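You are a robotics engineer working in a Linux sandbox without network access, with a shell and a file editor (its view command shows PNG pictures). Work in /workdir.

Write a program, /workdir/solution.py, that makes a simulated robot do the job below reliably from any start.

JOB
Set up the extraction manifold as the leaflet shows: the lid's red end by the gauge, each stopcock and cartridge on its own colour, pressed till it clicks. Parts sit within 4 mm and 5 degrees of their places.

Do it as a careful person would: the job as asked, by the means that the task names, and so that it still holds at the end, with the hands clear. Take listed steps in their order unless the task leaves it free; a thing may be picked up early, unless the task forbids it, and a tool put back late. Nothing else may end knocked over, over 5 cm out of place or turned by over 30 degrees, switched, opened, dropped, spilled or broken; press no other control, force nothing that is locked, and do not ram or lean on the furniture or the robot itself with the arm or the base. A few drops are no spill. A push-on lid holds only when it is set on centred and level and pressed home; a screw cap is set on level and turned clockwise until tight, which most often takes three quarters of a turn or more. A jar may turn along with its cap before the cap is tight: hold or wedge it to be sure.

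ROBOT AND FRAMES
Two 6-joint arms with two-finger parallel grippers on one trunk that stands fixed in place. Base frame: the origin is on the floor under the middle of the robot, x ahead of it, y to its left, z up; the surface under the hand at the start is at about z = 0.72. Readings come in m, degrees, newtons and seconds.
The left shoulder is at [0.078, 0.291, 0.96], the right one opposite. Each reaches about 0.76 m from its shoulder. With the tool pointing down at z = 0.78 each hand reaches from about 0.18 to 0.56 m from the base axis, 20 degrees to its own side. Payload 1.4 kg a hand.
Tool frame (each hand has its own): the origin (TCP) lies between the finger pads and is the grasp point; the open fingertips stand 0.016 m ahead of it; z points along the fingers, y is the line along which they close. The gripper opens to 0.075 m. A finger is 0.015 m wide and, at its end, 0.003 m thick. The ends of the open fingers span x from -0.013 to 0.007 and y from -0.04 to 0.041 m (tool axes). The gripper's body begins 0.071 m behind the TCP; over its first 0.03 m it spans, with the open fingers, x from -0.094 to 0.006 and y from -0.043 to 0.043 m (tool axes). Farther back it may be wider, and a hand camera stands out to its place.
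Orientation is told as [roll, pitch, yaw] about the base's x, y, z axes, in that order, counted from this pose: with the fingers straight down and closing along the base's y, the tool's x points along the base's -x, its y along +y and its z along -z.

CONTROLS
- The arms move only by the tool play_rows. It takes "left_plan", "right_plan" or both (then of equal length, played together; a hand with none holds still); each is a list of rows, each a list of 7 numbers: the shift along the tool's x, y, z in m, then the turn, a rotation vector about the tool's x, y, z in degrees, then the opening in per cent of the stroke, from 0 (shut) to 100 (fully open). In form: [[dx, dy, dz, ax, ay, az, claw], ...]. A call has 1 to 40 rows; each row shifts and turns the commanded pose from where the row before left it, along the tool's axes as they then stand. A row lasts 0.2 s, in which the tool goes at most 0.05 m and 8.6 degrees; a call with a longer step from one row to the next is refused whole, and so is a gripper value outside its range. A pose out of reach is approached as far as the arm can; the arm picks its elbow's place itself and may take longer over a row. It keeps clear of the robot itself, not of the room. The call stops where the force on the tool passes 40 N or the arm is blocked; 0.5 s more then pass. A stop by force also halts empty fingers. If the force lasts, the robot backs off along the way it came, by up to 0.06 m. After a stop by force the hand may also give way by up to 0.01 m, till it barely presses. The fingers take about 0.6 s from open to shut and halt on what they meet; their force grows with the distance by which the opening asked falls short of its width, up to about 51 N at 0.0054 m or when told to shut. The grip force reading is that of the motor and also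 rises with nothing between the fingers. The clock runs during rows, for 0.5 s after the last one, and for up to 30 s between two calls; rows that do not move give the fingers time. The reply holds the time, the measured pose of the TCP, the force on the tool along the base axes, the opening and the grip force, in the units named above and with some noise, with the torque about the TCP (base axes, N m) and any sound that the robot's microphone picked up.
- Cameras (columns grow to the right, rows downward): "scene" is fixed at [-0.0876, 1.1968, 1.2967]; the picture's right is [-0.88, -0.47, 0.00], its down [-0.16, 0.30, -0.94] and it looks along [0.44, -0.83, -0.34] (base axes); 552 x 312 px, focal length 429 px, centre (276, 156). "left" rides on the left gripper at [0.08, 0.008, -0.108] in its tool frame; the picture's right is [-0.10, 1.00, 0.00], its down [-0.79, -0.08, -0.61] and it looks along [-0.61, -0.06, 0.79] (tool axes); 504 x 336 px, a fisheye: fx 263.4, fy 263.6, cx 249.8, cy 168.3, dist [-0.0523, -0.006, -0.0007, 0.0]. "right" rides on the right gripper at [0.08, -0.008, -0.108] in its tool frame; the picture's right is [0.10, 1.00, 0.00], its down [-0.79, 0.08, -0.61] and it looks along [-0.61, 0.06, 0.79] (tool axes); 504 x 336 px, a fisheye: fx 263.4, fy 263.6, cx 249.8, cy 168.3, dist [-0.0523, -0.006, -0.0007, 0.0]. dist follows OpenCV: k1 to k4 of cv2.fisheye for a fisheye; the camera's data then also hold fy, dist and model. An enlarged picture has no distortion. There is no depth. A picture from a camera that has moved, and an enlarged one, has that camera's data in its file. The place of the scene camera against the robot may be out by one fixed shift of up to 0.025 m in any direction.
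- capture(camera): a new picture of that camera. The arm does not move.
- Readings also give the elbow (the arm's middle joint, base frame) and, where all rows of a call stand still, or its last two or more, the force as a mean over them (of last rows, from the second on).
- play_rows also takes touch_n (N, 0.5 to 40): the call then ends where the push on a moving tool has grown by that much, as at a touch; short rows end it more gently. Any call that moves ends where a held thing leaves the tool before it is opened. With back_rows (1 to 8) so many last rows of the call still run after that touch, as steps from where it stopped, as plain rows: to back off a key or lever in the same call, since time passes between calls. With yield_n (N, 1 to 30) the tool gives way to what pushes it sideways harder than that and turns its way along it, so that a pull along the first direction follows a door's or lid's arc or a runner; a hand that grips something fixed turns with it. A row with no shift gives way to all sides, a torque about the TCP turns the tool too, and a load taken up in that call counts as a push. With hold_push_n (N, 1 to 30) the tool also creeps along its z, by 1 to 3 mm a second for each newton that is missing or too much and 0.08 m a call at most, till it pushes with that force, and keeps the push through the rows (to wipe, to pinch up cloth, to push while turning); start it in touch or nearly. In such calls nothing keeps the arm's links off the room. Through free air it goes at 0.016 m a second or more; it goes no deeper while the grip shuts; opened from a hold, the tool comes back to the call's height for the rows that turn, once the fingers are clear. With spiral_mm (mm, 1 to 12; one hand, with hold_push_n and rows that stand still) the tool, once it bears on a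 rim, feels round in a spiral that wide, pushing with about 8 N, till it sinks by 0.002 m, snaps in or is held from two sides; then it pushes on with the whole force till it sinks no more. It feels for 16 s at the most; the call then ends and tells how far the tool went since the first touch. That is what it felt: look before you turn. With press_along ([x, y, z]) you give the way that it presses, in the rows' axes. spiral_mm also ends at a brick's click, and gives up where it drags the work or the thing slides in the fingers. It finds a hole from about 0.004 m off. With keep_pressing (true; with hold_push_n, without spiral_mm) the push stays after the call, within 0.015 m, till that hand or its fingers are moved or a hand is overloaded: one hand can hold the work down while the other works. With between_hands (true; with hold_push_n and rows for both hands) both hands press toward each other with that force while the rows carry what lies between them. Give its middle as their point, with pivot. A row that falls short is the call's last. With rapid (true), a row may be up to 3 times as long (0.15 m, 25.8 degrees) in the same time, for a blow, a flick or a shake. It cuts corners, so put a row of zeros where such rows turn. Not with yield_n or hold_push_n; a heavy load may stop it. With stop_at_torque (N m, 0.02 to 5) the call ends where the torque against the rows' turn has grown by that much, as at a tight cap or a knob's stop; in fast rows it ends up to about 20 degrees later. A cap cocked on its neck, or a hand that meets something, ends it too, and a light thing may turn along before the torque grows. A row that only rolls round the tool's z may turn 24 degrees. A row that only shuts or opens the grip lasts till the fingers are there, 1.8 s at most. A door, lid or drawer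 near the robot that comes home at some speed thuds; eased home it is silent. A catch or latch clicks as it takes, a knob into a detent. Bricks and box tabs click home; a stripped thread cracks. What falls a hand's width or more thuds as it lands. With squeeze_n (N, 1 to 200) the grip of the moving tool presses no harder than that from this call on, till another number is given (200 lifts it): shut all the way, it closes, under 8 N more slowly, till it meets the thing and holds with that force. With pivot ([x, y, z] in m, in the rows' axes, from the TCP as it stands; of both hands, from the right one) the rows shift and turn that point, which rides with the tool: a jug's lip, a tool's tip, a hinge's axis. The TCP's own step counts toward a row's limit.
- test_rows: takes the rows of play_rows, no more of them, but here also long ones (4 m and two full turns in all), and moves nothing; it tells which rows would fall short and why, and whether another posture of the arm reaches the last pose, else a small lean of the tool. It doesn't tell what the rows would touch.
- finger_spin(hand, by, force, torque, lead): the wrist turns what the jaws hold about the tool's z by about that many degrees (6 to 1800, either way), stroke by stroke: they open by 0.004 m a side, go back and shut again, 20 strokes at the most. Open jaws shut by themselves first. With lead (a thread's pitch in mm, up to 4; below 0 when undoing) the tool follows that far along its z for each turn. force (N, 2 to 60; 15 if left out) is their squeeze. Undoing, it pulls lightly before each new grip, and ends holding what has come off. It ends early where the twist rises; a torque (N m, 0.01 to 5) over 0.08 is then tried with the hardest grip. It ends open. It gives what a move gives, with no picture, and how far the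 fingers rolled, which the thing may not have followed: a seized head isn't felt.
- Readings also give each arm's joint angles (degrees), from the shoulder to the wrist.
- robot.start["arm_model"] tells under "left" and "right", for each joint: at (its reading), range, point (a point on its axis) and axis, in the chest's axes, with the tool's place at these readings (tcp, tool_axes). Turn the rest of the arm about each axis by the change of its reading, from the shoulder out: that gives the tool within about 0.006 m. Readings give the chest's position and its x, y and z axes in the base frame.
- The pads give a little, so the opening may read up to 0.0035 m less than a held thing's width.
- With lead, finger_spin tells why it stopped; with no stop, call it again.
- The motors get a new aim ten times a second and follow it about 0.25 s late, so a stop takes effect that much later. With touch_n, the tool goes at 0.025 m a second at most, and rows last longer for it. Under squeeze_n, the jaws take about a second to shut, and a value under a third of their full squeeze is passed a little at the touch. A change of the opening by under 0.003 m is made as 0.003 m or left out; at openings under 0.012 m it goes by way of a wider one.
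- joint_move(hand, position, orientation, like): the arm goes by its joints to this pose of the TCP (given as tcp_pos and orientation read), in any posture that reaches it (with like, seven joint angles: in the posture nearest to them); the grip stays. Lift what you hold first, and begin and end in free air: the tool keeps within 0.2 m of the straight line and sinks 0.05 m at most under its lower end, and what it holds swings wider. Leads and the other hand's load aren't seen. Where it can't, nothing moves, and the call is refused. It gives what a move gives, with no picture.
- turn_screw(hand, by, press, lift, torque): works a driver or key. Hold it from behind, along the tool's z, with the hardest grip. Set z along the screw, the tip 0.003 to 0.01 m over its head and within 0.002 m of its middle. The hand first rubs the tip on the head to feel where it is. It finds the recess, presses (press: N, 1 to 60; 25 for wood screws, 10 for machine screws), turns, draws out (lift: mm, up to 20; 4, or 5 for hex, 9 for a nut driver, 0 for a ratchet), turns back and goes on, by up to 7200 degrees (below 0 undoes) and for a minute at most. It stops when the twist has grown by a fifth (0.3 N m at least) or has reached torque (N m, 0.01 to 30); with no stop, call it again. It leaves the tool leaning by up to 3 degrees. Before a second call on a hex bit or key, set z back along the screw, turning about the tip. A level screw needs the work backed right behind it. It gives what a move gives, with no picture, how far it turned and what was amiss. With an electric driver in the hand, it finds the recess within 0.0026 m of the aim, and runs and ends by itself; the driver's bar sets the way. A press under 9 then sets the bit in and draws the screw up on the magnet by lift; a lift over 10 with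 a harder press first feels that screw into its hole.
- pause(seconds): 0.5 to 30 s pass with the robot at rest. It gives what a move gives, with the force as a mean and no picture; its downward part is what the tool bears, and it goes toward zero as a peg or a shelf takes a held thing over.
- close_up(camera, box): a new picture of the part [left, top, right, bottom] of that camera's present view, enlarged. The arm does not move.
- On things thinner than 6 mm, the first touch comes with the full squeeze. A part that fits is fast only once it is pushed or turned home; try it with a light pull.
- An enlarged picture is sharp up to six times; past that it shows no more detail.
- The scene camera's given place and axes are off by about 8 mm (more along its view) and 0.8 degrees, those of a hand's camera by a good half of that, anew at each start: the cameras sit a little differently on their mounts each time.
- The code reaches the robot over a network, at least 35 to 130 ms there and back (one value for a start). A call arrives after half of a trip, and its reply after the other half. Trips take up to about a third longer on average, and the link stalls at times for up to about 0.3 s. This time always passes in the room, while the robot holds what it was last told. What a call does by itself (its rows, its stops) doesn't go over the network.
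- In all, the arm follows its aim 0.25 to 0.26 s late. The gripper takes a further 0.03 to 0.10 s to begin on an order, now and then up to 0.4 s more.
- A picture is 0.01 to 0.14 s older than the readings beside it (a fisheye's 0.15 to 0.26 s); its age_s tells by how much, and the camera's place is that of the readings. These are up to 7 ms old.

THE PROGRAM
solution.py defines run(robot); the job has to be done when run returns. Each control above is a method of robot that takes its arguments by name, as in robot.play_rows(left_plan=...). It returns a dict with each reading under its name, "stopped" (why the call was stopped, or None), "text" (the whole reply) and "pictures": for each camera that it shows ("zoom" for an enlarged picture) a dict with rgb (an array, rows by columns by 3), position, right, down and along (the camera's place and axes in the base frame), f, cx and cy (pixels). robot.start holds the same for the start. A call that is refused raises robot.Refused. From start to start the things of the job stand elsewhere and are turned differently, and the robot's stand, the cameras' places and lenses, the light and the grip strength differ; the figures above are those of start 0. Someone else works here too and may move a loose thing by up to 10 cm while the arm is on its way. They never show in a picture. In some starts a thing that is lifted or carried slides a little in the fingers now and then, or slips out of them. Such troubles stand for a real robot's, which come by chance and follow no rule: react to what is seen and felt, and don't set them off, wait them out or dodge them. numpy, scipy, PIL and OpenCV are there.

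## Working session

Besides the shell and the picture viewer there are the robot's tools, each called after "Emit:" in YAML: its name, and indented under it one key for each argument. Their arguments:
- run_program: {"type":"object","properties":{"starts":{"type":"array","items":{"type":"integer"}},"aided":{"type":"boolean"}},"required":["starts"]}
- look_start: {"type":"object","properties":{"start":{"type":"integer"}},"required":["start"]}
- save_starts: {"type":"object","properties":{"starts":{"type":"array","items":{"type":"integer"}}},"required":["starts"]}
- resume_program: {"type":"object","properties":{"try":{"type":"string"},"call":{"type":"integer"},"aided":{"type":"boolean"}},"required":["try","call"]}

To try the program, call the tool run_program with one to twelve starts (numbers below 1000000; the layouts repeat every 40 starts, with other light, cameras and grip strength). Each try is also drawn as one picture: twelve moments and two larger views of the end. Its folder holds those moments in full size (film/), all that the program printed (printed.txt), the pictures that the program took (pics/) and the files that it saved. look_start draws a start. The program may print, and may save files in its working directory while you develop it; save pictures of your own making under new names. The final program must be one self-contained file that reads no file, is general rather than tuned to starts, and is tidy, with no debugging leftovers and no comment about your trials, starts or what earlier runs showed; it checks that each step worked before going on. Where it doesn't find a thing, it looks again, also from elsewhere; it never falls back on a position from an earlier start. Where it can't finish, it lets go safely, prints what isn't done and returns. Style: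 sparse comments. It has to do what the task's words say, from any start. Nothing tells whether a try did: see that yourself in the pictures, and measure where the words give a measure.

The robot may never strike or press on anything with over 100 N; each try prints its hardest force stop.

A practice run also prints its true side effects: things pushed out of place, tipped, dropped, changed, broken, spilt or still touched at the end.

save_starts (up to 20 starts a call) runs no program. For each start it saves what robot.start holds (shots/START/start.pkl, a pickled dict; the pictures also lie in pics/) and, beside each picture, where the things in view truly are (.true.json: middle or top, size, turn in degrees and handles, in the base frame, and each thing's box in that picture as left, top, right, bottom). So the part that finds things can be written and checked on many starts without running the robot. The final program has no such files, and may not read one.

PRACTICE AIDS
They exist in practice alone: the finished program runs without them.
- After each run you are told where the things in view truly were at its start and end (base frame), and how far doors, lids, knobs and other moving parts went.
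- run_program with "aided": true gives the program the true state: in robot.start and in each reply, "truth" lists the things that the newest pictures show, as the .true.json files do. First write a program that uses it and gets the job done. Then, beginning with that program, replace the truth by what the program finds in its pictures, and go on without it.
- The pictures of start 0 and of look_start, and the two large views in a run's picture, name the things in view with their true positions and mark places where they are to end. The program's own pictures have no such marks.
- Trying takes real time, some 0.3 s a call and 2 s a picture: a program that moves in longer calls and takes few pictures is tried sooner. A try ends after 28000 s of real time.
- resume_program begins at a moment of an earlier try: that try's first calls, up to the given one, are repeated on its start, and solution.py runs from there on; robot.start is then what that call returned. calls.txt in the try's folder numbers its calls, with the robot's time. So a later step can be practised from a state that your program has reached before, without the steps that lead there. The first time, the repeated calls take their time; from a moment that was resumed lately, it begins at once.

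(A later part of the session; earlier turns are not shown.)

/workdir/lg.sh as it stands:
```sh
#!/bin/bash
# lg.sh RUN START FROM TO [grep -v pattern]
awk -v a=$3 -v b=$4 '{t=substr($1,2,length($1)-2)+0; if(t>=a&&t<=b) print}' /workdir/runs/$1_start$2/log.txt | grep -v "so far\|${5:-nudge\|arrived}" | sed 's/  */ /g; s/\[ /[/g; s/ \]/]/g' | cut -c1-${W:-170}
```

Emit:
run_program:
  starts: [12,13,14,15,16,17,18,19,46,48,49,45]

```text
start 12: the program ran to its end; ended at 1537 s after 1080 calls; force stops 1, the hardest at 40 N; side effects: none; picture: runs/022_start12/film.png
truly, at the start (base frame, m): vacuum tank middle [0.493, 0.111, 0.779], turned -91.0 degrees; vial carrier middle [0.485, 0.432, 0.753], turned 128.0 degrees; collection vial middle [0.342, 0.399, 0.773], turned -97.0 degrees; collection vial middle [0.337, 0.36, 0.773], turned -97.0 degrees; collection vial middle [0.331, 0.32, 0.773], turned -97.0 degrees; collection vial middle [0.326, 0.28, 0.773], turned -97.0 degrees; collection vial middle [0.321, 0.241, 0.773], turned -97.0 degrees; collection vial middle [0.316, 0.201, 0.773], turned -97.0 degrees; manifold lid middle [0.584, -0.218, 0.736], turned -119.0 degrees; red stopcock middle [0.245, -0.256, 0.728], turned 21.0 degrees; orange stopcock middle [0.278, -0.033, 0.728], turned -56.0 degrees; yellow stopcock middle [0.348, -0.316, 0.726], turned -158.0 degrees; green stopcock middle [0.307, -0.192, 0.749], turned -88.0 degrees; blue stopcock middle [0.343, -0.037, 0.726], turned 41.0 degrees; purple stopcock middle [0.311, -0.272, 0.749], turned -88.0 degrees; red cartridge middle [0.365, -0.199, 0.728], turned -173.0 degrees
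truly, at the end (base frame, m): vacuum tank middle [0.493, 0.111, 0.779], turned -91.0 degrees; vial carrier middle [0.502, 0.101, 0.762], turned 89.0 degrees; collection vial middle [0.501, 0.013, 0.78], turned -152.0 degrees; collection vial middle [0.504, 0.189, 0.78], turned -106.0 degrees; collection vial middle [0.504, 0.154, 0.78], turned -122.0 degrees; collection vial middle [0.503, 0.118, 0.78], turned -122.0 degrees; collection vial middle [0.501, 0.083, 0.78], turned -107.0 degrees; collection vial middle [0.501, 0.048, 0.78], turned -91.0 degrees; manifold lid middle [0.503, 0.096, 0.85], turned -92.0 degrees; red stopcock middle [0.504, 0.184, 0.875], turned -92.0 degrees; orange stopcock middle [0.502, 0.149, 0.876], turned -93.0 degrees; yellow stopcock middle [0.501, 0.114, 0.877], turned -93.0 degrees; green stopcock middle [0.5, 0.079, 0.878], turned -95.0 degrees; blue stopcock middle [0.498, 0.044, 0.88], turned -93.0 degrees; purple stopcock middle [0.497, 0.009, 0.881], turned -91.0 degrees; red cartridge middle [0.506, 0.186, 0.923], turned 74.0 degrees
DONE 1537

start 13: the program ran to its end; ended at 1604 s after 1104 calls; force stops 0; side effects: none; picture: runs/022_start13/film.png
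truly, at the start (base frame, m): vacuum tank middle [0.594, 0.034, 0.779], turned -110.0 degrees; vial carrier middle [0.51, 0.358, 0.753], turned -109.0 degrees; collection vial middle [0.366, 0.353, 0.773], turned -88.0 degrees; collection vial middle [0.367, 0.313, 0.773], turned -88.0 degrees; collection vial middle [0.369, 0.273, 0.773], turned -88.0 degrees; collection vial middle [0.37, 0.233, 0.773], turned -88.0 degrees; collection vial middle [0.372, 0.193, 0.773], turned -88.0 degrees; collection vial middle [0.374, 0.153, 0.773], turned -88.0 degrees; manifold lid middle [0.665, -0.308, 0.736], turned -99.0 degrees; red stopcock middle [0.351, -0.232, 0.726], turned -109.0 degrees; orange stopcock middle [0.443, -0.017, 0.728], turned -31.0 degrees; yellow stopcock middle [0.402, -0.404, 0.728], turned -108.0 degrees; green stopcock middle [0.366, -0.13, 0.728], turned 179.0 degrees; blue stopcock middle [0.415, -0.165, 0.749], turned -90.0 degrees; purple stopcock middle [0.341, -0.366, 0.728], turned 27.0 degrees; red cartridge middle [0.513, -0.185, 0.763], turned -90.0 degrees
truly, at the end (base frame, m): vacuum tank middle [0.594, 0.034, 0.779], turned -110.0 degrees; vial carrier middle [0.602, 0.022, 0.762], turned -110.0 degrees; collection vial middle [0.633, 0.103, 0.78], turned -117.0 degrees; collection vial middle [0.571, -0.061, 0.78], turned -118.0 degrees; collection vial middle [0.621, 0.071, 0.78], turned -110.0 degrees; collection vial middle [0.609, 0.039, 0.78], turned -102.0 degrees; collection vial middle [0.595, 0.006, 0.78], turned -88.0 degrees; collection vial middle [0.584, -0.027, 0.78], turned -119.0 degrees; manifold lid middle [0.602, 0.02, 0.846], turned -110.0 degrees; red stopcock middle [0.628, 0.104, 0.874], turned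 -108.0 degrees; orange stopcock middle [0.617, 0.071, 0.874], turned -108.0 degrees; yellow stopcock middle [0.605, 0.038, 0.874], turned -110.0 degrees; green stopcock middle [0.593, 0.005, 0.874], turned -109.0 degrees; blue stopcock middle [0.582, -0.028, 0.874], turned -110.0 degrees; purple stopcock middle [0.57, -0.061, 0.874], turned -110.0 degrees; red cartridge middle [0.631, 0.103, 0.922], turned 128.0 degrees
DONE 1604

start 14: the program ran to its end; ended at 2001 s after 1362 calls; force stops 0; side effects: spe cartridge orange is still touched; picture: runs/022_start14/film.png
truly, at the start (base frame, m): vacuum tank middle [0.592, 0.119, 0.779], turned -91.0 degrees; vial carrier middle [0.526, 0.398, 0.753], turned -96.0 degrees; collection vial middle [0.379, 0.348, 0.773], turned -76.0 degrees; collection vial middle [0.389, 0.309, 0.773], turned -76.0 degrees; collection vial middle [0.398, 0.27, 0.773], turned -76.0 degrees; collection vial middle [0.408, 0.232, 0.773], turned -76.0 degrees; collection vial middle [0.418, 0.193, 0.773], turned -76.0 degrees; collection vial middle [0.428, 0.154, 0.773], turned -76.0 degrees; manifold lid middle [0.742, -0.217, 0.736], turned -114.0 degrees; red stopcock middle [0.37, -0.22, 0.728], turned 16.0 degrees; orange stopcock middle [0.37, 0.089, 0.728], turned 154.0 degrees; yellow stopcock middle [0.444, -0.346, 0.728], turned -86.0 degrees; green stopcock middle [0.367, -0.058, 0.728], turned -157.0 degrees; blue stopcock middle [0.345, 0.017, 0.728], turned 141.0 degrees; purple stopcock middle [0.455, -0.198, 0.726], turned 12.0 degrees; red cartridge middle [0.549, -0.201, 0.763], turned -75.0 degrees
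truly, at the end (base frame, m): vacuum tank middle [0.592, 0.119, 0.779], turned -91.0 degrees; vial carrier middle [0.602, 0.109, 0.762], turned -91.0 degrees; collection vial middle [0.602, 0.022, 0.78], turned -98.0 degrees; collection vial middle [0.603, 0.196, 0.78], turned -83.0 degrees; collection vial middle [0.603, 0.162, 0.78], turned -91.0 degrees; collection vial middle [0.602, 0.126, 0.78], turned -69.0 degrees; collection vial middle [0.602, 0.091, 0.78], turned -61.0 degrees; collection vial middle [0.602, 0.056, 0.78], turned -91.0 degrees; manifold lid middle [0.601, 0.109, 0.846], turned 89.0 degrees; red stopcock middle [0.602, 0.021, 0.874], turned 86.0 degrees; orange stopcock middle [0.603, 0.056, 0.874], turned 90.0 degrees; yellow stopcock middle [0.604, 0.091, 0.874], turned 89.0 degrees; green stopcock middle [0.605, 0.126, 0.874], turned 90.0 degrees; blue stopcock middle [0.605, 0.161, 0.874], turned 89.0 degrees; purple stopcock middle [0.606, 0.196, 0.874], turned 90.0 degrees; red cartridge middle [0.366, 0.022, 0.728], turned -149.0 degrees
CAP red cartridge 1583
CAP orange cartridge 1901
CAP yellow cartridge 2000
EXC TimeoutError('limit') after [2000] CAP yellow cartridge

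start 15: the program ran to its end; ended at 1323 s after 922 calls; force stops 0; side effects: none; picture: runs/022_start15/film.png
truly, at the start (base frame, m): vacuum tank middle [0.473, 0.19, 0.779], turned 166.0 degrees; vial carrier middle [0.582, 0.467, 0.753], turned -81.0 degrees; collection vial middle [0.426, 0.566, 0.773], turned -77.0 degrees; collection vial middle [0.435, 0.527, 0.773], turned -77.0 degrees; collection vial middle [0.444, 0.488, 0.773], turned -77.0 degrees; collection vial middle [0.453, 0.449, 0.773], turned -77.0 degrees; collection vial middle [0.462, 0.41, 0.773], turned -77.0 degrees; collection vial middle [0.471, 0.371, 0.773], turned -77.0 degrees; manifold lid middle [0.652, -0.12, 0.736], turned -97.0 degrees; red stopcock middle [0.302, -0.174, 0.728], turned 131.0 degrees; orange stopcock middle [0.325, 0.042, 0.728], turned -129.0 degrees; yellow stopcock middle [0.488, -0.254, 0.728], turned -76.0 degrees; green stopcock middle [0.365, -0.105, 0.749], turned -90.0 degrees; blue stopcock middle [0.406, 0.06, 0.728], turned 113.0 degrees; purple stopcock middle [0.313, -0.288, 0.728], turned -74.0 degrees; red cartridge middle [0.549, -0.017, 0.763], turned -118.0 degrees
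truly, at the end (base frame, m): vacuum tank middle [0.473, 0.19, 0.779], turned 166.0 degrees; vial carrier middle [0.46, 0.184, 0.762], turned 166.0 degrees; collection vial middle [0.375, 0.206, 0.78], turned -127.0 degrees; collection vial middle [0.545, 0.163, 0.78], turned -127.0 degrees; collection vial middle [0.512, 0.172, 0.78], turned -127.0 degrees; collection vial middle [0.477, 0.18, 0.78], turned -119.0 degrees; collection vial middle [0.444, 0.188, 0.78], turned -120.0 degrees; collection vial middle [0.408, 0.197, 0.78], turned -96.0 degrees; manifold lid middle [0.461, 0.183, 0.846], turned 166.0 degrees; red stopcock middle [0.547, 0.164, 0.874], turned 165.0 degrees; orange stopcock middle [0.513, 0.173, 0.874], turned 168.0 degrees; yellow stopcock middle [0.479, 0.181, 0.874], turned 165.0 degrees; green stopcock middle [0.445, 0.19, 0.874], turned 165.0 degrees; blue stopcock middle [0.411, 0.199, 0.874], turned 166.0 degrees; purple stopcock middle [0.377, 0.207, 0.874], turned 165.0 degrees; red cartridge middle [0.546, 0.161, 0.922], turned -157.0 degrees
FAILED not in place: yellow cartridge
DONE 1323

start 16: the program ran to its end; ended at 1602 s after 1086 calls; force stops 0; side effects: none; picture: runs/022_start16/film.png
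truly, at the start (base frame, m): vacuum tank middle [0.466, 0.281, 0.779], turned 176.0 degrees; vial carrier middle [0.587, 0.564, 0.753], turned -96.0 degrees; collection vial middle [0.45, 0.626, 0.773], turned -126.0 degrees; collection vial middle [0.426, 0.594, 0.773], turned -126.0 degrees; collection vial middle [0.403, 0.561, 0.773], turned -126.0 degrees; collection vial middle [0.38, 0.529, 0.773], turned -126.0 degrees; collection vial middle [0.356, 0.496, 0.773], turned -126.0 degrees; collection vial middle [0.333, 0.464, 0.773], turned -126.0 degrees; manifold lid middle [0.67, -0.015, 0.736], turned -81.0 degrees; red stopcock middle [0.318, -0.012, 0.728], turned 147.0 degrees; orange stopcock middle [0.413, 0.032, 0.728], turned -79.0 degrees; yellow stopcock middle [0.384, -0.177, 0.728], turned 87.0 degrees; green stopcock middle [0.407, -0.025, 0.726], turned -9.0 degrees; blue stopcock middle [0.321, 0.143, 0.726], turned 156.0 degrees; purple stopcock middle [0.29, -0.082, 0.726], turned 13.0 degrees; red cartridge middle [0.429, -0.019, 0.728], turned 6.0 degrees
truly, at the end (base frame, m): vacuum tank middle [0.466, 0.281, 0.779], turned 176.0 degrees; vial carrier middle [0.454, 0.272, 0.762], turned 177.0 degrees; collection vial middle [0.366, 0.276, 0.78], turned -169.0 degrees; collection vial middle [0.542, 0.266, 0.78], turned -176.0 degrees; collection vial middle [0.507, 0.268, 0.78], turned -176.0 degrees; collection vial middle [0.472, 0.27, 0.78], turned -169.0 degrees; collection vial middle [0.437, 0.272, 0.78], turned -176.0 degrees; collection vial middle [0.402, 0.274, 0.78], turned -176.0 degrees; manifold lid middle [0.456, 0.27, 0.846], turned 176.0 degrees; red stopcock middle [0.544, 0.268, 0.874], turned 178.0 degrees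; orange stopcock middle [0.509, 0.27, 0.874], turned 176.0 degrees; yellow stopcock middle [0.474, 0.272, 0.874], turned 176.0 degrees; green stopcock middle [0.439, 0.274, 0.874], turned 176.0 degrees; blue stopcock middle [0.404, 0.276, 0.874], turned 176.0 degrees; purple stopcock middle [0.369, 0.279, 0.874], turned 176.0 degrees; red cartridge middle [0.543, 0.265, 0.922], turned -75.0 degrees
DONE 1602

start 17: the program ran to its end; ended at 1605 s after 1104 calls; force stops 0; side effects: none; picture: runs/022_start17/film.png
truly, at the start (base frame, m): vacuum tank middle [0.533, 0.082, 0.779], turned -82.0 degrees; vial carrier middle [0.505, 0.376, 0.753], turned -112.0 degrees; collection vial middle [0.259, 0.389, 0.773], turned -62.0 degrees; collection vial middle [0.278, 0.353, 0.773], turned -62.0 degrees; collection vial middle [0.297, 0.318, 0.773], turned -62.0 degrees; collection vial middle [0.316, 0.283, 0.773], turned -62.0 degrees; collection vial middle [0.335, 0.248, 0.773], turned -62.0 degrees; collection vial middle [0.354, 0.212, 0.773], turned -62.0 degrees; manifold lid middle [0.586, -0.228, 0.736], turned -89.0 degrees; red stopcock middle [0.25, -0.197, 0.726], turned -87.0 degrees; orange stopcock middle [0.276, -0.016, 0.728], turned -173.0 degrees; yellow stopcock middle [0.257, -0.307, 0.728], turned -115.0 degrees; green stopcock middle [0.261, -0.137, 0.728], turned -120.0 degrees; blue stopcock middle [0.315, -0.115, 0.749], turned -90.0 degrees; purple stopcock middle [0.257, -0.25, 0.726], turned 49.0 degrees; red cartridge middle [0.448, -0.154, 0.729], turned -97.0 degrees
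truly, at the end (base frame, m): vacuum tank middle [0.532, 0.083, 0.779], turned -82.0 degrees; vial carrier middle [0.545, 0.073, 0.762], turned 99.0 degrees; collection vial middle [0.559, -0.013, 0.78], turned -133.0 degrees; collection vial middle [0.547, 0.056, 0.78], turned -133.0 degrees; collection vial middle [0.553, 0.022, 0.78], turned -140.0 degrees; collection vial middle [0.537, 0.125, 0.78], turned -36.0 degrees; collection vial middle [0.542, 0.09, 0.78], turned -59.0 degrees; collection vial middle [0.531, 0.159, 0.78], turned -51.0 degrees; manifold lid middle [0.544, 0.073, 0.846], turned -82.0 degrees; red stopcock middle [0.529, 0.16, 0.874], turned -83.0 degrees; orange stopcock middle [0.534, 0.125, 0.874], turned -82.0 degrees; yellow stopcock middle [0.538, 0.09, 0.874], turned -84.0 degrees; green stopcock middle [0.543, 0.055, 0.874], turned -82.0 degrees; blue stopcock middle [0.548, 0.021, 0.874], turned -80.0 degrees; purple stopcock middle [0.553, -0.014, 0.874], turned -83.0 degrees; red cartridge middle [0.532, 0.16, 0.922], turned 67.0 degrees
DONE 1605

start 18: the program ran to its end; ended at 1482 s after 1009 calls; force stops 0; side effects: none; picture: runs/022_start18/film.png
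truly, at the start (base frame, m): vacuum tank middle [0.453, 0.259, 0.779], turned 13.0 degrees; vial carrier middle [0.559, 0.584, 0.753], turned -80.0 degrees; collection vial middle [0.378, 0.648, 0.773], turned -68.0 degrees; collection vial middle [0.393, 0.611, 0.773], turned -68.0 degrees; collection vial middle [0.408, 0.574, 0.773], turned -68.0 degrees; collection vial middle [0.423, 0.537, 0.773], turned -68.0 degrees; collection vial middle [0.438, 0.5, 0.773], turned -68.0 degrees; collection vial middle [0.453, 0.463, 0.773], turned -68.0 degrees; manifold lid middle [0.687, -0.018, 0.736], turned -116.0 degrees; red stopcock middle [0.322, -0.02, 0.726], turned 39.0 degrees; orange stopcock middle [0.315, 0.13, 0.728], turned 177.0 degrees; yellow stopcock middle [0.302, -0.103, 0.728], turned 179.0 degrees; green stopcock middle [0.298, 0.035, 0.728], turned -173.0 degrees; blue stopcock middle [0.365, 0.035, 0.749], turned -90.0 degrees; purple stopcock middle [0.391, -0.212, 0.726], turned 162.0 degrees; red cartridge middle [0.522, -0.006, 0.728], turned 9.0 degrees
truly, at the end (base frame, m): vacuum tank middle [0.453, 0.259, 0.779], turned 13.0 degrees; vial carrier middle [0.459, 0.272, 0.762], turned -166.0 degrees; collection vial middle [0.373, 0.251, 0.78], turned -128.0 degrees; collection vial middle [0.543, 0.292, 0.78], turned -113.0 degrees; collection vial middle [0.509, 0.284, 0.78], turned -106.0 degrees; collection vial middle [0.475, 0.275, 0.78], turned -98.0 degrees; collection vial middle [0.442, 0.267, 0.78], turned -92.0 degrees; collection vial middle [0.408, 0.259, 0.78], turned -114.0 degrees; manifold lid middle [0.461, 0.271, 0.846], turned 13.0 degrees; red stopcock middle [0.376, 0.248, 0.874], turned 14.0 degrees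; orange stopcock middle [0.41, 0.257, 0.874], turned 14.0 degrees; yellow stopcock middle [0.444, 0.265, 0.874], turned 13.0 degrees; green stopcock middle [0.478, 0.273, 0.874], turned 12.0 degrees; blue stopcock middle [0.512, 0.281, 0.874], turned 15.0 degrees; purple stopcock middle [0.546, 0.289, 0.874], turned 14.0 degrees; red cartridge middle [0.375, 0.251, 0.922], turned -179.0 degrees
DONE 1482

start 19: the program ran to its end; ended at 1559 s after 1042 calls; force stops 0; side effects: none; picture: runs/022_start19/film.png
truly, at the start (base frame, m): vacuum tank middle [0.56, 0.138, 0.779], turned 76.0 degrees; vial carrier middle [0.541, 0.433, 0.753], turned 87.0 degrees; collection vial middle [0.394, 0.379, 0.773], turned -103.0 degrees; collection vial middle [0.385, 0.34, 0.773], turned -103.0 degrees; collection vial middle [0.377, 0.301, 0.773], turned -103.0 degrees; collection vial middle [0.368, 0.262, 0.773], turned -103.0 degrees; collection vial middle [0.359, 0.223, 0.773], turned -103.0 degrees; collection vial middle [0.35, 0.184, 0.773], turned -103.0 degrees; manifold lid middle [0.586, -0.192, 0.736], turned -86.0 degrees; red stopcock middle [0.313, -0.198, 0.728], turned -164.0 degrees; orange stopcock middle [0.39, 0.111, 0.728], turned 150.0 degrees; yellow stopcock middle [0.411, -0.354, 0.728], turned 133.0 degrees; green stopcock middle [0.36, -0.077, 0.726], turned 6.0 degrees; blue stopcock middle [0.295, 0.012, 0.728], turned -161.0 degrees; purple stopcock middle [0.396, -0.139, 0.749], turned -84.0 degrees; red cartridge middle [0.481, -0.124, 0.763], turned -88.0 degrees
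truly, at the end (base frame, m): vacuum tank middle [0.56, 0.138, 0.779], turned 76.0 degrees; vial carrier middle [0.551, 0.149, 0.762], turned 76.0 degrees; collection vial middle [0.531, 0.065, 0.78], turned -149.0 degrees; collection vial middle [0.573, 0.233, 0.78], turned -119.0 degrees; collection vial middle [0.565, 0.201, 0.78], turned -118.0 degrees; collection vial middle [0.556, 0.167, 0.78], turned -111.0 degrees; collection vial middle [0.548, 0.132, 0.78], turned -104.0 degrees; collection vial middle [0.539, 0.099, 0.78], turned -104.0 degrees; manifold lid middle [0.551, 0.151, 0.846], turned 76.0 degrees; red stopcock middle [0.532, 0.065, 0.874], turned 76.0 degrees; orange stopcock middle [0.541, 0.099, 0.874], turned 76.0 degrees; yellow stopcock middle [0.55, 0.133, 0.874], turned 77.0 degrees; green stopcock middle [0.558, 0.167, 0.874], turned 79.0 degrees; blue stopcock middle [0.567, 0.201, 0.874], turned 76.0 degrees; purple stopcock middle [0.576, 0.235, 0.874], turned 76.0 degrees; red cartridge middle [0.53, 0.066, 0.922], turned 163.0 degrees
DONE 1559

start 46: the program ran to its end; ended at 1633 s after 1150 calls; force stops 0; side effects: none; picture: runs/022_start46/film.png
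truly, at the start (base frame, m): vacuum tank middle [0.562, 0.094, 0.779], turned 91.0 degrees; vial carrier middle [0.586, 0.396, 0.753], turned 97.0 degrees; collection vial middle [0.395, 0.442, 0.773], turned -78.0 degrees; collection vial middle [0.404, 0.403, 0.773], turned -78.0 degrees; collection vial middle [0.412, 0.364, 0.773], turned -78.0 degrees; collection vial middle [0.421, 0.325, 0.773], turned -78.0 degrees; collection vial middle [0.429, 0.286, 0.773], turned -78.0 degrees; collection vial middle [0.437, 0.246, 0.773], turned -78.0 degrees; manifold lid middle [0.659, -0.206, 0.736], turned -99.0 degrees; red stopcock middle [0.356, -0.187, 0.728], turned -43.0 degrees; orange stopcock middle [0.367, 0.038, 0.726], turned -68.0 degrees; yellow stopcock middle [0.356, -0.311, 0.728], turned 110.0 degrees; green stopcock middle [0.415, -0.155, 0.749], turned -90.0 degrees; blue stopcock middle [0.415, -0.115, 0.749], turned -90.0 degrees; purple stopcock middle [0.405, -0.303, 0.726], turned 86.0 degrees; red cartridge middle [0.52, -0.12, 0.763], turned -87.0 degrees
truly, at the end (base frame, m): vacuum tank middle [0.562, 0.094, 0.779], turned 91.0 degrees; vial carrier middle [0.549, 0.104, 0.762], turned 91.0 degrees; collection vial middle [0.551, 0.052, 0.78], turned -118.0 degrees; collection vial middle [0.547, 0.192, 0.78], turned -90.0 degrees; collection vial middle [0.549, 0.155, 0.78], turned -105.0 degrees; collection vial middle [0.55, 0.121, 0.78], turned -104.0 degrees; collection vial middle [0.55, 0.087, 0.78], turned -90.0 degrees; collection vial middle [0.551, 0.016, 0.78], turned -104.0 degrees; manifold lid middle [0.551, 0.104, 0.846], turned 91.0 degrees; red stopcock middle [0.555, 0.017, 0.874], turned 89.0 degrees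; orange stopcock middle [0.555, 0.052, 0.874], turned 90.0 degrees; yellow stopcock middle [0.554, 0.087, 0.874], turned 90.0 degrees; green stopcock middle [0.554, 0.122, 0.874], turned 90.0 degrees; blue stopcock middle [0.554, 0.157, 0.874], turned 91.0 degrees; purple stopcock middle [0.553, 0.192, 0.874], turned 90.0 degrees; red cartridge middle [0.552, 0.017, 0.922], turned -84.0 degrees
DONE 1632

start 48: the program ran to its end; ended at 2000 s after 1272 calls; force stops 1, the hardest at 40 N; side effects: spe cartridge purple is still touched; picture: runs/022_start48/film.png
truly, at the start (base frame, m): vacuum tank middle [0.597, -0.048, 0.779], turned 94.0 degrees; vial carrier middle [0.56, 0.324, 0.753], turned 16.0 degrees; collection vial middle [0.376, 0.308, 0.773], turned -89.0 degrees; collection vial middle [0.377, 0.268, 0.773], turned -89.0 degrees; collection vial middle [0.378, 0.228, 0.773], turned -89.0 degrees; collection vial middle [0.378, 0.188, 0.773], turned -89.0 degrees; collection vial middle [0.379, 0.148, 0.773], turned -89.0 degrees; collection vial middle [0.379, 0.108, 0.773], turned -89.0 degrees; manifold lid middle [0.7, -0.388, 0.736], turned -85.0 degrees; red stopcock middle [0.368, -0.349, 0.728], turned -34.0 degrees; orange stopcock middle [0.383, -0.158, 0.728], turned -61.0 degrees; yellow stopcock middle [0.415, -0.425, 0.749], turned -90.0 degrees; green stopcock middle [0.372, -0.309, 0.728], turned -48.0 degrees; blue stopcock middle [0.345, -0.263, 0.728], turned 74.0 degrees; purple stopcock middle [0.363, -0.47, 0.726], turned 35.0 degrees; red cartridge middle [0.516, -0.273, 0.763], turned -96.0 degrees
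truly, at the end (base frame, m): vacuum tank middle [0.597, -0.048, 0.779], turned 94.0 degrees; vial carrier middle [0.586, -0.041, 0.762], turned -85.0 degrees; collection vial middle [0.585, -0.023, 0.78], turned -92.0 degrees; collection vial middle [0.59, -0.092, 0.78], turned -94.0 degrees; collection vial middle [0.588, -0.057, 0.78], turned -123.0 degrees; collection vial middle [0.582, 0.011, 0.78], turned -101.0 degrees; collection vial middle [0.58, 0.046, 0.78], turned -86.0 degrees; manifold lid middle [0.585, -0.039, 0.846], turned 94.0 degrees; red stopcock middle [0.594, -0.127, 0.874], turned 94.0 degrees; orange stopcock middle [0.591, -0.092, 0.874], turned 92.0 degrees; yellow stopcock middle [0.661, -0.061, 0.726], turned -179.0 degrees; green stopcock middle [0.384, -0.078, 0.726], turned -175.0 degrees; blue stopcock middle [0.584, 0.013, 0.874], turned 93.0 degrees; purple stopcock middle [0.582, 0.048, 0.874], turned 94.0 degrees; red cartridge middle [0.515, -0.274, 0.763], turned -96.0 degrees; yellow cartridge middle [0.476, -0.219, 0.728], turned 150.0 degrees
CAP green stopcock 1662
FAILED not in place: yellow stopcock
CAP purple cartridge 2000
EXC TimeoutError('limit') after [2000] CAP purple cartridge

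start 49: the program ran to its end; ended at 1595 s after 1124 calls; force stops 0; side effects: none; picture: runs/022_start49/film.png
truly, at the start (base frame, m): vacuum tank middle [0.507, -0.055, 0.779], turned -90.0 degrees; vial carrier middle [0.556, 0.214, 0.753], turned -81.0 degrees; collection vial middle [0.312, 0.306, 0.773], turned -93.0 degrees; collection vial middle [0.309, 0.266, 0.773], turned -93.0 degrees; collection vial middle [0.307, 0.226, 0.773], turned -93.0 degrees; collection vial middle [0.305, 0.186, 0.773], turned -93.0 degrees; collection vial middle [0.303, 0.146, 0.773], turned -93.0 degrees; collection vial middle [0.3, 0.106, 0.773], turned -93.0 degrees; manifold lid middle [0.683, -0.378, 0.736], turned 90.0 degrees; red stopcock middle [0.335, -0.328, 0.726], turned -3.0 degrees; orange stopcock middle [0.346, -0.071, 0.726], turned 66.0 degrees; yellow stopcock middle [0.393, -0.516, 0.728], turned -86.0 degrees; green stopcock middle [0.403, -0.308, 0.726], turned 151.0 degrees; blue stopcock middle [0.408, -0.159, 0.726], turned 48.0 degrees; purple stopcock middle [0.365, -0.385, 0.749], turned -90.0 degrees; red cartridge middle [0.517, -0.307, 0.729], turned -15.0 degrees
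truly, at the end (base frame, m): vacuum tank middle [0.507, -0.055, 0.779], turned -90.0 degrees; vial carrier middle [0.519, -0.065, 0.762], turned -89.0 degrees; collection vial middle [0.52, -0.154, 0.78], turned -167.0 degrees; collection vial middle [0.518, 0.022, 0.78], turned -45.0 degrees; collection vial middle [0.519, -0.013, 0.78], turned -142.0 degrees; collection vial middle [0.519, -0.048, 0.78], turned -135.0 degrees; collection vial middle [0.52, -0.083, 0.78], turned -136.0 degrees; collection vial middle [0.52, -0.119, 0.78], turned -128.0 degrees; manifold lid middle [0.517, -0.064, 0.846], turned -90.0 degrees; red stopcock middle [0.514, 0.023, 0.874], turned -91.0 degrees; orange stopcock middle [0.514, -0.012, 0.874], turned -91.0 degrees; yellow stopcock middle [0.514, -0.047, 0.874], turned -90.0 degrees; green stopcock middle [0.514, -0.082, 0.874], turned -90.0 degrees; blue stopcock middle [0.514, -0.117, 0.874], turned -92.0 degrees; purple stopcock middle [0.514, -0.152, 0.874], turned -93.0 degrees; red cartridge middle [0.517, 0.023, 0.922], turned 93.0 degrees
DONE 1595

start 45: the program ran to its end; ended at 1367 s after 947 calls; force stops 0; side effects: none; picture: runs/022_start45/film.png
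truly, at the start (base frame, m): vacuum tank middle [0.471, 0.17, 0.779], turned -10.0 degrees; vial carrier middle [0.605, 0.506, 0.753], turned -78.0 degrees; collection vial middle [0.48, 0.491, 0.773], turned -108.0 degrees; collection vial middle [0.467, 0.453, 0.773], turned -108.0 degrees; collection vial middle [0.455, 0.415, 0.773], turned -108.0 degrees; collection vial middle [0.442, 0.377, 0.773], turned -108.0 degrees; collection vial middle [0.43, 0.338, 0.773], turned -108.0 degrees; collection vial middle [0.418, 0.3, 0.773], turned -108.0 degrees; manifold lid middle [0.62, -0.193, 0.736], turned -71.0 degrees; red stopcock middle [0.326, -0.148, 0.726], turned -16.0 degrees; orange stopcock middle [0.335, 0.048, 0.728], turned 92.0 degrees; yellow stopcock middle [0.459, -0.316, 0.728], turned 2.0 degrees; green stopcock middle [0.365, -0.105, 0.749], turned -90.0 degrees; blue stopcock middle [0.295, -0.03, 0.728], turned -148.0 degrees; purple stopcock middle [0.261, -0.192, 0.726], turned 108.0 degrees; red cartridge middle [0.418, -0.087, 0.729], turned -93.0 degrees
truly, at the end (base frame, m): vacuum tank middle [0.471, 0.17, 0.779], turned -10.0 degrees; vial carrier middle [0.481, 0.18, 0.762], turned 171.0 degrees; collection vial middle [0.567, 0.167, 0.78], turned -151.0 degrees; collection vial middle [0.498, 0.178, 0.78], turned -143.0 degrees; collection vial middle [0.532, 0.173, 0.78], turned -136.0 degrees; collection vial middle [0.429, 0.189, 0.78], turned -135.0 degrees; collection vial middle [0.463, 0.184, 0.78], turned -128.0 degrees; collection vial middle [0.394, 0.193, 0.78], turned -121.0 degrees; manifold lid middle [0.5, 0.177, 0.85], turned -10.0 degrees; red stopcock middle [0.412, 0.189, 0.875], turned -10.0 degrees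; orange stopcock middle [0.446, 0.183, 0.876], turned -11.0 degrees; yellow stopcock middle [0.481, 0.177, 0.877], turned -8.0 degrees; green stopcock middle [0.515, 0.171, 0.879], turned -10.0 degrees; blue stopcock middle [0.55, 0.165, 0.88], turned -10.0 degrees; purple stopcock middle [0.584, 0.159, 0.881], turned -9.0 degrees; red cartridge middle [0.411, 0.192, 0.923], turned -97.0 degrees
DONE 1367
```

```bash
cd /workdir && W=1800 python3 sm.py 022
```

```text
S12: |c02@38 l20^,,,,,*OK |v05@102 r45^.*OK |v05@154 l15^.*OK |v05@202 l15^.*OK |v05@240 l15^.*OK |v05@271 l15^.*OK |v05@314 l30^.*OK |l02@363 r50^OK |rs05@451 r90 <stopped in row 1 (right hand>^..* l0 l15^.* l15^..OK |os05@608 r70^.* l15^.OK |ys05@695 r-90^ l62 l70^.* l15^.OK |gs05@833 l30^.OK |bs05@882 l90^.* l30^.OK |ps05@982 r30^.OK |rc05@1025 l-60^.OK |oc05@1071 r70 r80^.OK |yc05@1125? l-60 [fingers landed on some]? r80 [fingers landed on some]? r80 [fingers landed on some]? r80 l-60^.OK |gc05@1288 r-60^.* l-30^.OK |bc05@1386 r-60 [fingers landed on some]? r-60 [fingers landed on some]? r-60^.OK |pc05@1494 r-42^.OK END@1537 cpu108
S13: |c02@39 l0^ r50^,,,,,*OK |v05@127 r45^.*OK |v05@176 l45^.*OK |v05@220 l45^..*OK |v05@271 l45^.*OK |v05@305 l45^.*OK |v05@351 l45^.*OK |l02@402 r40^OK |rs05@490 r-75^ l55 l70^.* l62^ l80^.* l62 l70^. <stopped in row 4 (left hand)> <stopped in row 7 (left hand)>OK |os05@685 l80^.... <stopped in row 4 (left hand)>OK |ys05@790 r70^.* l45^. <stopped in row 4 (left hand)> <stopped in row 7 (left hand)>OK |gs05@892 r70^.* l62^. <stopped in row 4 (left hand)> <stopped in row 7 (left hand)>OK |bs05@997 r45^.OK |ps05@1056 r70^.* r30^.OK |rc05@1150 [can't be reached] |oc05@1150 r-75^ l62^.OK |yc05@1241 r-50^ l70^.OK |gc05@1320 r80^. <stopped in row 4 (right hand>OK |bc05@1368 r-42^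 r62^.OK |pc05@1448 r-42^. <right hand out of reach, app>OK |rc05@1488 r-42 [is not where it was]? r-42^ l62^.OK END@1604 cpu111
S14: |c02@39 l-10^,,,,,*OK |v05@97 r45^.*OK |v05@148 l45^.*OK |v05@197 l45^.*OK |v05@237 l30^.*OK |v05@271 l30^.*OK |v05@303 l45^..*OK |l02@358 [can't be reached] |l02@358 [can't be reached] |l42@358 [can't be reached]? r55^ l55^OK |rs05@524 r70^.* l55^. <stopped in row 4 (left hand)> <stopped in row 7 (left hand)>OK |os05@630 l70^.* l45^.* l45^.OK |ys05@749 r90^..* l55^.. [did not click] l55^ l70^.* l45^.OK |gs05@995 r90^.* l55^.OK |bs05@1088 l62^.* l30^.OK |ps05@1186 r55 r62^.* l30^.OK |rc05@1283 r-30^.* r-42^ l70^. <stopped in row 4 (left hand)> <stopped in row 7 (left hand)> [did not click]. <stopped in row 4 (left hand)> <stopped in row 7 (left hand)> [did not click] <the left forearm leant on so> l70^. <stopped in row 4 (left hand)> <stopped in row 7 (left hand)> [did not click]. <stopped in row 4 (left hand)> <stopped in row 7 (left hand)> [did not click] l70 <the left forearm leant on so>^ <the left forearm leant on so>. <stopped in row 4 (left hand)> <stopped in row 7 (left hand)> [did not click] |oc05@1600 r-42^ l70 l62^. <stopped in row 4 (left hand)> <stopped in row 7 (left hand)> [did not click]. <stopped in row 4 (left hand)> <stopped in row 7 (left hand)> [did not click] l70^.. <stopped in row 4 (left hand)> <stopped in row 7 (left hand)> [did not click]. <stopped in row 4 (left hand)> <stopped in row 7 (left hand)> [did not click] <the left forearm leant on so> l80^. <stopped in row 4 (left hand)> <stopped in row 7 (left hand)> [did not click]. |yc05@1917 r-50 [is not where it was]? r-50^ l62^ !!    raise TimeoutError('limit') !!TimeoutError: limit END@2000 cpu134
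S15: |c02@40 l20^,,,,,*OK |v05@104 l15^.*OK |v05@145 l30^.*OK |v05@184 l30^.*OK |v05@217 l30^.*OK |v05@254 l30^.*OK |v05@290 l15^.*OK |l02@326 r50^ l0^OK |rs05@442 l90^.* l45^.* l45^.OK |os05@571 l80^..* l30^.* l30^.OK |ys05@702 r90^.* l15^.OK |gs05@789 l15^.OK |bs05@836 l70^.* l30^.OK |ps05@929 r70^.* l0^.OK |rc05@1024 r-42^ l62^.OK |oc05@1106 l-42^.OK |yc05@1156 [can't be reached] |gc05@1156 r62^.OK |bc05@1210 l-50^.OK |pc05@1263 l-42^.OK |yc05@1306 [can't be reached] |yc46@1306 [can't be reached] |yc34@1306 [can't be reached] END@1323 cpu90
S16: |c02@38 l50^,,,,,*OK |v05@100 l45^.*OK |v05@143 l30^.*OK |v05@179 l30^.*OK |v05@218 l30^.*OK |v05@253 l30^.*OK |v05@286 l15^.*OK |l02@331 l55^ [fingers did not close ] [can't be reached] |l02@363 [can't be reached] |l42@363 [can't be reached] [is not where it was]? l55^ l0^OK |rs05@498 l70^.* l30^..OK |os05@614 [can't be reached] |ys05@614 l-60^.* l30^.OK |gs05@711 l-180 r-75^ l70 [is not where it was]? l80 r-50^.* l30^.OK |bs05@863 r-180^ l55 l70^.* l30^.OK |ps05@986 r70^.* l0^.OK |os05@1068 [can't be reached] |os46@1068 [can't be reached]? l80^.* l30^.OK |rc05@1182 l-50 l-60^.OK |oc05@1231 r-42^.* l-42^.OK |yc05@1317 r-60 r-50 r-75^ l-42^.OK |gc05@1405 r-75^ l62^.OK |bc05@1489 l-42^.OK |pc05@1539 l-42^.OK END@1602 cpu111
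S17: |c02@40 l40^,,,,,*OK |v05@114 l15^.*OK |v05@160 l30^..*OK |v05@225 l30^.*OK |v05@277 l30^.*OK |v05@335 l30^.*OK |v05@383 l45^....*OK |l02@469 r55^OK |rs05@571 r-180^ r62 r70^.* l30^. <left hand out of reach, appr>OK |os05@690 l90^..* l30^. <left hand out of reach, appr>OK |ys05@800 r70^.* l30^.. <left hand out of reach, appr>OK |gs05@908 l-180^ l70 <the left forearm leant on so> <stopped in row 2 (left hand)>^ [fingers did not close ] l70 l80^.* l45^.OK |bs05@1044 r0^.* l30^.OK |ps05@1138 r90^.* l45^. <stopped in row 4 (left hand)>OK |rc05@1235 r105^ l62^.OK |oc05@1313 [can't be reached] |yc05@1313 l80^.OK |gc05@1363 r70^.OK |bc05@1414 r80^.OK |pc05@1457 l-60^. <stopped in row 4 (left hand)>OK |oc05@1505 [can't be reached] |oc46@1505 [can't be reached]? r80^. <stopped in row 4 (right hand>OK END@1605 cpu112
S18: |c02@40 l40^,,,,,*OK |v05@103 l45^.*OK |v05@148 l30^.*OK |v05@180 l30^.*OK |v05@222 l30^. <left hand out of reach, appr>*OK |v05@265 l30^.*OK |v05@300 l15^.*OK |l02@341 r55^ l0^OK |rs05@462 l-180^ r70^.* l0^.OK |os05@589 l70^.* l0^.OK |ys05@690 r62^.* l30^..OK |gs05@794 l70^..* l0^.OK |bs05@901 l15^..OK |ps05@960 r90^.* l30^ [fingers did not close ] l30^....OK |rc05@1110 r-60^ l-50^.OK |oc05@1190 l-60^.OK |yc05@1240 l-42^.OK |gc05@1282 r80^ l-42^.OK |bc05@1362 l-42^.OK |pc05@1421 l-42^.OK END@1482 cpu94
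S19: |c02@38 l0^,,,,,*OK |v05@100 r45^.*OK |v05@145 l30^.*OK |v05@190 l30^.*OK |v05@227 l30^.*OK |v05@260 l30^.*OK |v05@299 l30^.*OK |l02@341 r50^ l30^OK |rs05@470 r70^.* l45^.OK |os05@564 l70^.* l30^.OK |ys05@654 r62^.* l30^.OK |gs05@743 r-50 [fingers landed on some]? r90^.* l30^.OK |bs05@865 l70^.* l30^.OK |ps05@952 l30^....OK |rc05@1048 l-42^.OK |oc05@1109 r-42^ l-42^.OK |yc05@1183 l-42^.OK |gc05@1240 r-50^.* l-30^.OK |bc05@1339 r-42^.* l-42^.OK |pc05@1446 r-42^.* l-30^.OK END@1559 cpu98
S45: |c02@40 l30^,,,,,*OK |v05@102 l15^.*OK |v05@144 l15^.*OK |v05@181 l15^.*OK |v05@217 l15^.*OK |v05@261 l15^.*OK |v05@293 l30^.*OK |l02@328 r55^OK |rs05@456 r-50^.* l45^.OK |os05@548 r-180^ r70^.* l15^.OK |ys05@658 r90^.* l30^.OK |gs05@753 l15^.OK |bs05@803 r70^.* l30^..OK |ps05@908 r70^ <stopped in row 4 (right hand>.* l62^.OK |rc05@1007 l-42^.OK |oc05@1054 r-42^.* l-42^.OK |yc05@1147 l-42^.OK |gc05@1203 r80^. <stopped in row 4 (right hand>OK |bc05@1254 l-50^.OK |pc05@1299 l-50^.OK END@1367 cpu88
S46: |c02@39 l0 [fingers landed on some] l0^,,,,,*OK |v05@116 l30^.*OK |v05@173 l30^.*OK |v05@214 l30^.*OK |v05@248 l15^.*OK |v05@283 l15^.*OK |v05@318 l30^.*OK |l02@353 r40^ l40^OK |rs05@476 l90^..* l45^.OK |os05@582 l70^.* l30^.OK |ys05@684 r-180^ l70^.* l30^.OK |gs05@798 r15^.* l30^..OK |bs05@897 r15^.* l30^.OK |ps05@986 r80^.* l30^.OK |rc05@1103 r-50^.OK |oc05@1158 r-42^ l-42^.OK |yc05@1238 l-42 [fingers landed on some] <left hand out of reach, appr> [a pose is out of arm's]? r-42^.* l-50 [fingers landed on some] r-30^.* l-50^..OK |gc05@1458 r62^. <stopped in row 4 (right hand>OK |bc05@1512 r90^. <stopped in row 4 (right hand>OK |pc05@1569 l-50^.OK END@1632 cpu105
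S48: |c02@41 l40^,,,,,*OK |v05@109 r45^.*OK |v05@162 r45^.*OK |v05@224 r30^.*OK |v05@284 r45^.*OK |v05@340 r45^.*OK |v05@390 l45^.*OK |l02@438 [can't be reached] |l02@438 [can't be reached] |l42@438 [can't be reached]? r30^ r40^OK |rs05@596 r90^.* r45^.OK |os05@692 r80 [is not where it was]? r-180^ r70^..* r30^.OK |ys05@843 r45^.. [did not click] [a pose is out of arm's] <right hand out of reach, app> [a pose is out of arm's] <right hand out of reach, app> [a pose is out of arm's] <right hand out of reach, app> [a pose is out of arm's] <right hand out of reach, app> [a pose is out of arm's] <stopped in row 6 (right hand> [arm was stopped on its] <right hand out of reach, app> [a pose is out of arm's] <right hand out of reach, app> [a pose is out of arm's] <right hand out of reach, app> [a pose is out of arm's] <right hand out of reach, app> <heard: thud> |gs05@957 [can't be reached] |bs05@957 r-180 <stopped in row 14 (right han> [arm was stopped on its] r-180^ l70 l62^. [hand is far from its a] l90^ l90 [is not where it was]? r90^.* l55 l45^.OK |ps05@1223 r70^.* l30^.OK |ys05@1335? [can't be reached] |gs05@1358 [can't be reached] |ys46@1358 [can't be reached] |gs46@1358 [can't be reached]? r70^.* r45^.* r45^.* r45^.* r45^.* r45 r62^ [hand is far from its a] |ys34@1677 [can't be reached] |rc05@1677? r62 [is not where it was]? [can't be reached] |oc05@1710????? [is nowhere to be seen] |bc05@1849 r-50 [fingers landed on some] r80 [fingers landed on some] r80 [fingers landed on some] r90 [fingers landed on some] r90 [fingers landed on some] r90^.OK |pc05@1975 r-75^ !!    raise TimeoutError('limit') !!TimeoutError: limit END@2000 cpu147
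S49: |c02@38 l50^,,,,,*OK |v05@98 r30^.*OK |v05@150 r30^.*OK |v05@205 r30^.*OK |v05@262 r30^...*OK |v05@334 l30^.*OK |v05@375 r45^..*OK |l02@439 [can't be reached] |l02@439 [can't be reached] |l42@439 [can't be reached]? r10^ r20^OK |rs05@578 r70^.* l30^.OK |os05@668? l105 [is not where it was]? l80^.* l30 r45^ r62 r70^.* r30^.OK |ys05@874 r70^.* r30^.OK |gs05@957 r90^.* r30 [is not where it was]? r30^.OK |bs05@1055 l132^ r-50^ r-50^.* r15^..OK |ps05@1212 r15^.OK |rc05@1257 r-60^.OK |oc05@1305 r-90^ l62^.OK |yc05@1386 r62^.OK |gc05@1432 r62^.OK |bc05@1469 r132 [is not where it was]?? r-30^.OK |pc05@1549 r80 r90^.OK END@1595 cpu118
```

```bash
cd /workdir && ./lg.sh 022 12 363 452 | grep -Ev "travel|aimed|watch" | cut -c1-150 | tail -42; echo; ./lg.sh 022 45 328 457 | grep -Ev "travel|aimed|watch" | cut -c1-150 | tail -60
```

```text
[363] fit42 sight carrier q0.83 0.92/27 0.85/72 [-0.92 -0.57 0.35] [-0.09 0.07 -0.59]
[363] SEATED vial [-0.57 0.53 1.92] [0.61 -0. 0.6]
[363] CHECKPOINT vial call 277 cpu 29 wall 551
[363] == lid 0 2.2
[363] leg right 1.361 tilt 50 [9.55 -0. 32.] w0.028 to tank [0.5 0.11 0.83]
[370] fit43 spot lid q0.76 [1.2 -1.04 -0.11] [0.29 0.43 -0.12]
[372] fit44 spot lid q0.72 0.76/281 0.69/317 [0.98 0.19 0.3] [0.16 0.06 0.11]
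[377] shut 0.0277 [-0.3 0. 1.8] 0.3145
[379] fit45 hold lid q0.44 [-1.03 -0.78 0.87] [-0.09 -0.21 0.64]
[379] seat 0.2442 tank 0 0
[390] fit46 sight lid q0.59 0.64/577 0.47/261 [-0.23 -0.64 0.39] [0.22 0.34 0.32]
[390] fit46 sight tank q0.56 0.58/220 [0.05 -2.85 1.43] [0.01 0.67 0.22]
[398] lowered [1.48 2.3 12.11]
[402] fit47 lid lid q0.65 [-0.28 -2.58 8.2] [-0.05 -6.33 0.24]
[408] fit48 lid lid q0.63 [1.7 -2.41 0.41] [-0.04 -1.54 0.52]
[408] LID before [2.52 4.78 8.9] [7.85 0.02 0.86] 
[412] push right [-1. 0.01 -0.01] tool z [-0.24 0.35 -0.91] x [-0.05 -0.94 -0.34] gap 7 [30.77 40.81 76.86 33.49 90.04 30.24]
[414] urged 0 2.411 -0.9623
[415] urged 0 5.342 0.1951
[416] urged 0 7.02 0.3536
[417] urged 1.5 9.613 -0.418
[418] urged 0 9.054 -0.5744
[420] urged 1.5 9.825 -0.4172
[421] urged 3 10.48 -0.4221
[422] urged 4.5 11.05 -0.5351
[425] fit49 lid lid q0.59 [-0.65 1.56 0.02] [0.09 -0.04 0.01]
[425] LID after False [0.94 4.12 8.88] [7.9 0.11 0.86] 
[433] fit50 lid lid q0.84 [1.67 4.88 -1.03] [-0.55 1.17 -0.7]
[433] LID before [-3.78 5.44 7.81] [6.74 -0.47 0.16] 
[439] push left [0.01 -1. 0.08] tool z [0.26 -0.07 -0.96] x [0.96 0.03 0.26] gap 5 [12.03 52.38 57.6 67.92 74.95 101.79]
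[440] urged 0 6.373 -4.634
[442] urged 0 10.39 -1.909
[443] urged 0 13.37 -1.36
[444] urged 0 13.42 -1.417
[445] urged 1.5 14.72 -1.622
[446] urged 3 15.1 -1.704
[448] urged 4.5 15.66 -1.821
[451] fit51 lid lid q0.85 [-1.85 0.12 -5.25] [0.36 5.13 0.23]
[451] LID after False [-3.79 -3.28 2.16] [1.6 -0.18 0.35] 
[451] CHECKPOINT lid call 339 cpu 33 wall 651
[451] == red stopcock 0 5
[451] leg right 7.93 tilt 90 [12.17 -3.26 36.5] w0.013 to lid [0.5 0.2 0.85]

[328] == lid 0 2.2
[328] leg right 6.252 tilt 55 [-10.01 -1.51 36.38] w0.028 to tank [0.48 0.19 0.83]
[335] fit43 spot lid q0.68 [3.83 -1.13 -0.31] [-0.46 -0.53 -0.22]
[337] fit44 spot lid q0.62 0.62/234 0.63/308 [-1.2 0.09 -1.69] [-0.21 -0.02 0.13]
[346] shut 0.0298 [1.42 -0. 0.59] 0.1006
[348] fit45 hold lid q0.41 [2.09 0.77 0.75] [1.87 -4.35 0.18]
[348] seat 0.8918 tank 0 0
[362] fit46 sight lid q0.67 0.73/604 0.53/217 [1.84 2.24 1.96] [5.32 -1.08 -0.17]
[362] fit46 sight tank q0.46 0.48/127 [7.81 -1.38 -0.39] [0.32 -1.26 -0.07]
[362] seat 1.648 tank 0 0
[364] fit47 sight lid q0.67 0.72/625 0.57/224 [-0.04 0.09 0.44] [-0.03 -0.24 0.08]
[364] fit47 sight tank q0.46 0.48/127 [-0.24 1.64 0.1] [0.23 -0.55 0.63]
[372] lowered [2.07 5.22 9.76]
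[376] fit48 lid lid q0.69 [-3.12 -0.12 3.09] [-1.72 -0.18 0.7]
[386] fit49 lid lid q0.83 [1.81 -2. 4.11] [-0.13 -0.05 0.37]
[386] LID before [0.74 2.62 7.18] [2.23 -0.44 1.15] 
[391] push left [1. -0.01 -0.05] tool z [-0.05 -0.03 -1.] x [-0.4 -0.91 0.05] gap 8 [10.17 19.91 106.16 57.94 89.98 70.19]
[392] urged 0 5.203 0.4239
[393] urged 0 9.1 0.1221
[394] urged 0 10.37 0.358
[395] urged 1.5 15.13 1.179
[397] urged 0 17.34 0.5658
[398] urged 0 17.51 0.5534
[399] urged 1.5 19.53 0.8579
[400] urged 0 19.37 0.948
[401] urged 1.5 20.83 1.068
[402] urged 3 38.24 1.372
[407] fit50 lid lid q0.82 [-0.73 -3.54 -0.6] [-1.36 0.26 -1.61]
[407] LID after True [25.65 -1.03 5.6] [0.78 -0.36 -0.4] 
[414] fit51 lid lid q0.86 [-0.68 -1.25 0.32] [-0.26 0.71 -0.21]
[414] LID before [24.96 -2.46 5.93] [0.43 0.31 -0.6] 
[418] push left [-1. -0. 0.03] tool z [0.43 -0.19 -0.88] x [-0.08 0.97 -0.25] gap 10 [14.58 54.02 55.36 44.01 82.19 -73.39]
[419] urged 0 2.17 1.514
[420] urged 0 4.163 -0.084
[421] urged 1.5 9.179 0.1599
[422] urged 0 11.05 0.8182
[424] urged 1.5 15.05 1.007
[425] urged 0 14.64 1.343
[426] urged 1.5 17.7 1.26
[427] urged 0 18.47 1.547
[428] urged 1.5 19.61 1.286
[430] urged 3 20.01 0.1326
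[431] urged 4.5 21.15 -0.5914
[434] fit52 lid lid q0.87 [-4.65 2.9 0.25] [-0.27 0.17 0.13]
[434] LID after False [13.82 -0.22 6.62] [0.14 0.44 -0.46] 
[440] fit53 lid lid q0.80 [1.42 -0.09 -1.04] [-0.37 -0.75 0.1]
[440] LID before [15.41 -0.2 5.53] [-0.13 -0.35 -0.36] 
[444] push left [-0. -1. -0.01] tool z [0.2 -0.09 -0.98] x [-0.97 -0.14 -0.18] gap 6 [8.5 41.16 73.01 55.29 84.61 8.49]
[445] urged 0 2.992 -2.068
[446] urged 0 5.968 1.429
[448] urged 0 6.958 1.14
[449] urged 1.5 7.754 1.104
[450] urged 3 8.908 0.4243
[452] urged 4.5 9.786 0.5085
[453] urged 6 10.58 0.6104
[456] fit54 lid lid q0.81 [-0.95 -0.6 0.01] [0.36 0.18 -0.11]
[456] LID after False [14.49 -0.82 5.56] [0.2 -0.13 -0.48] 
[456] CHECKPOINT lid call 348 cpu 32 wall 638
[456] == red stopcock 0 5
[456] leg right 5.925 tilt -50 [9.79 0. 44.6] w0.013 to stopcock rack [0.38 -0.21 0.73]
```

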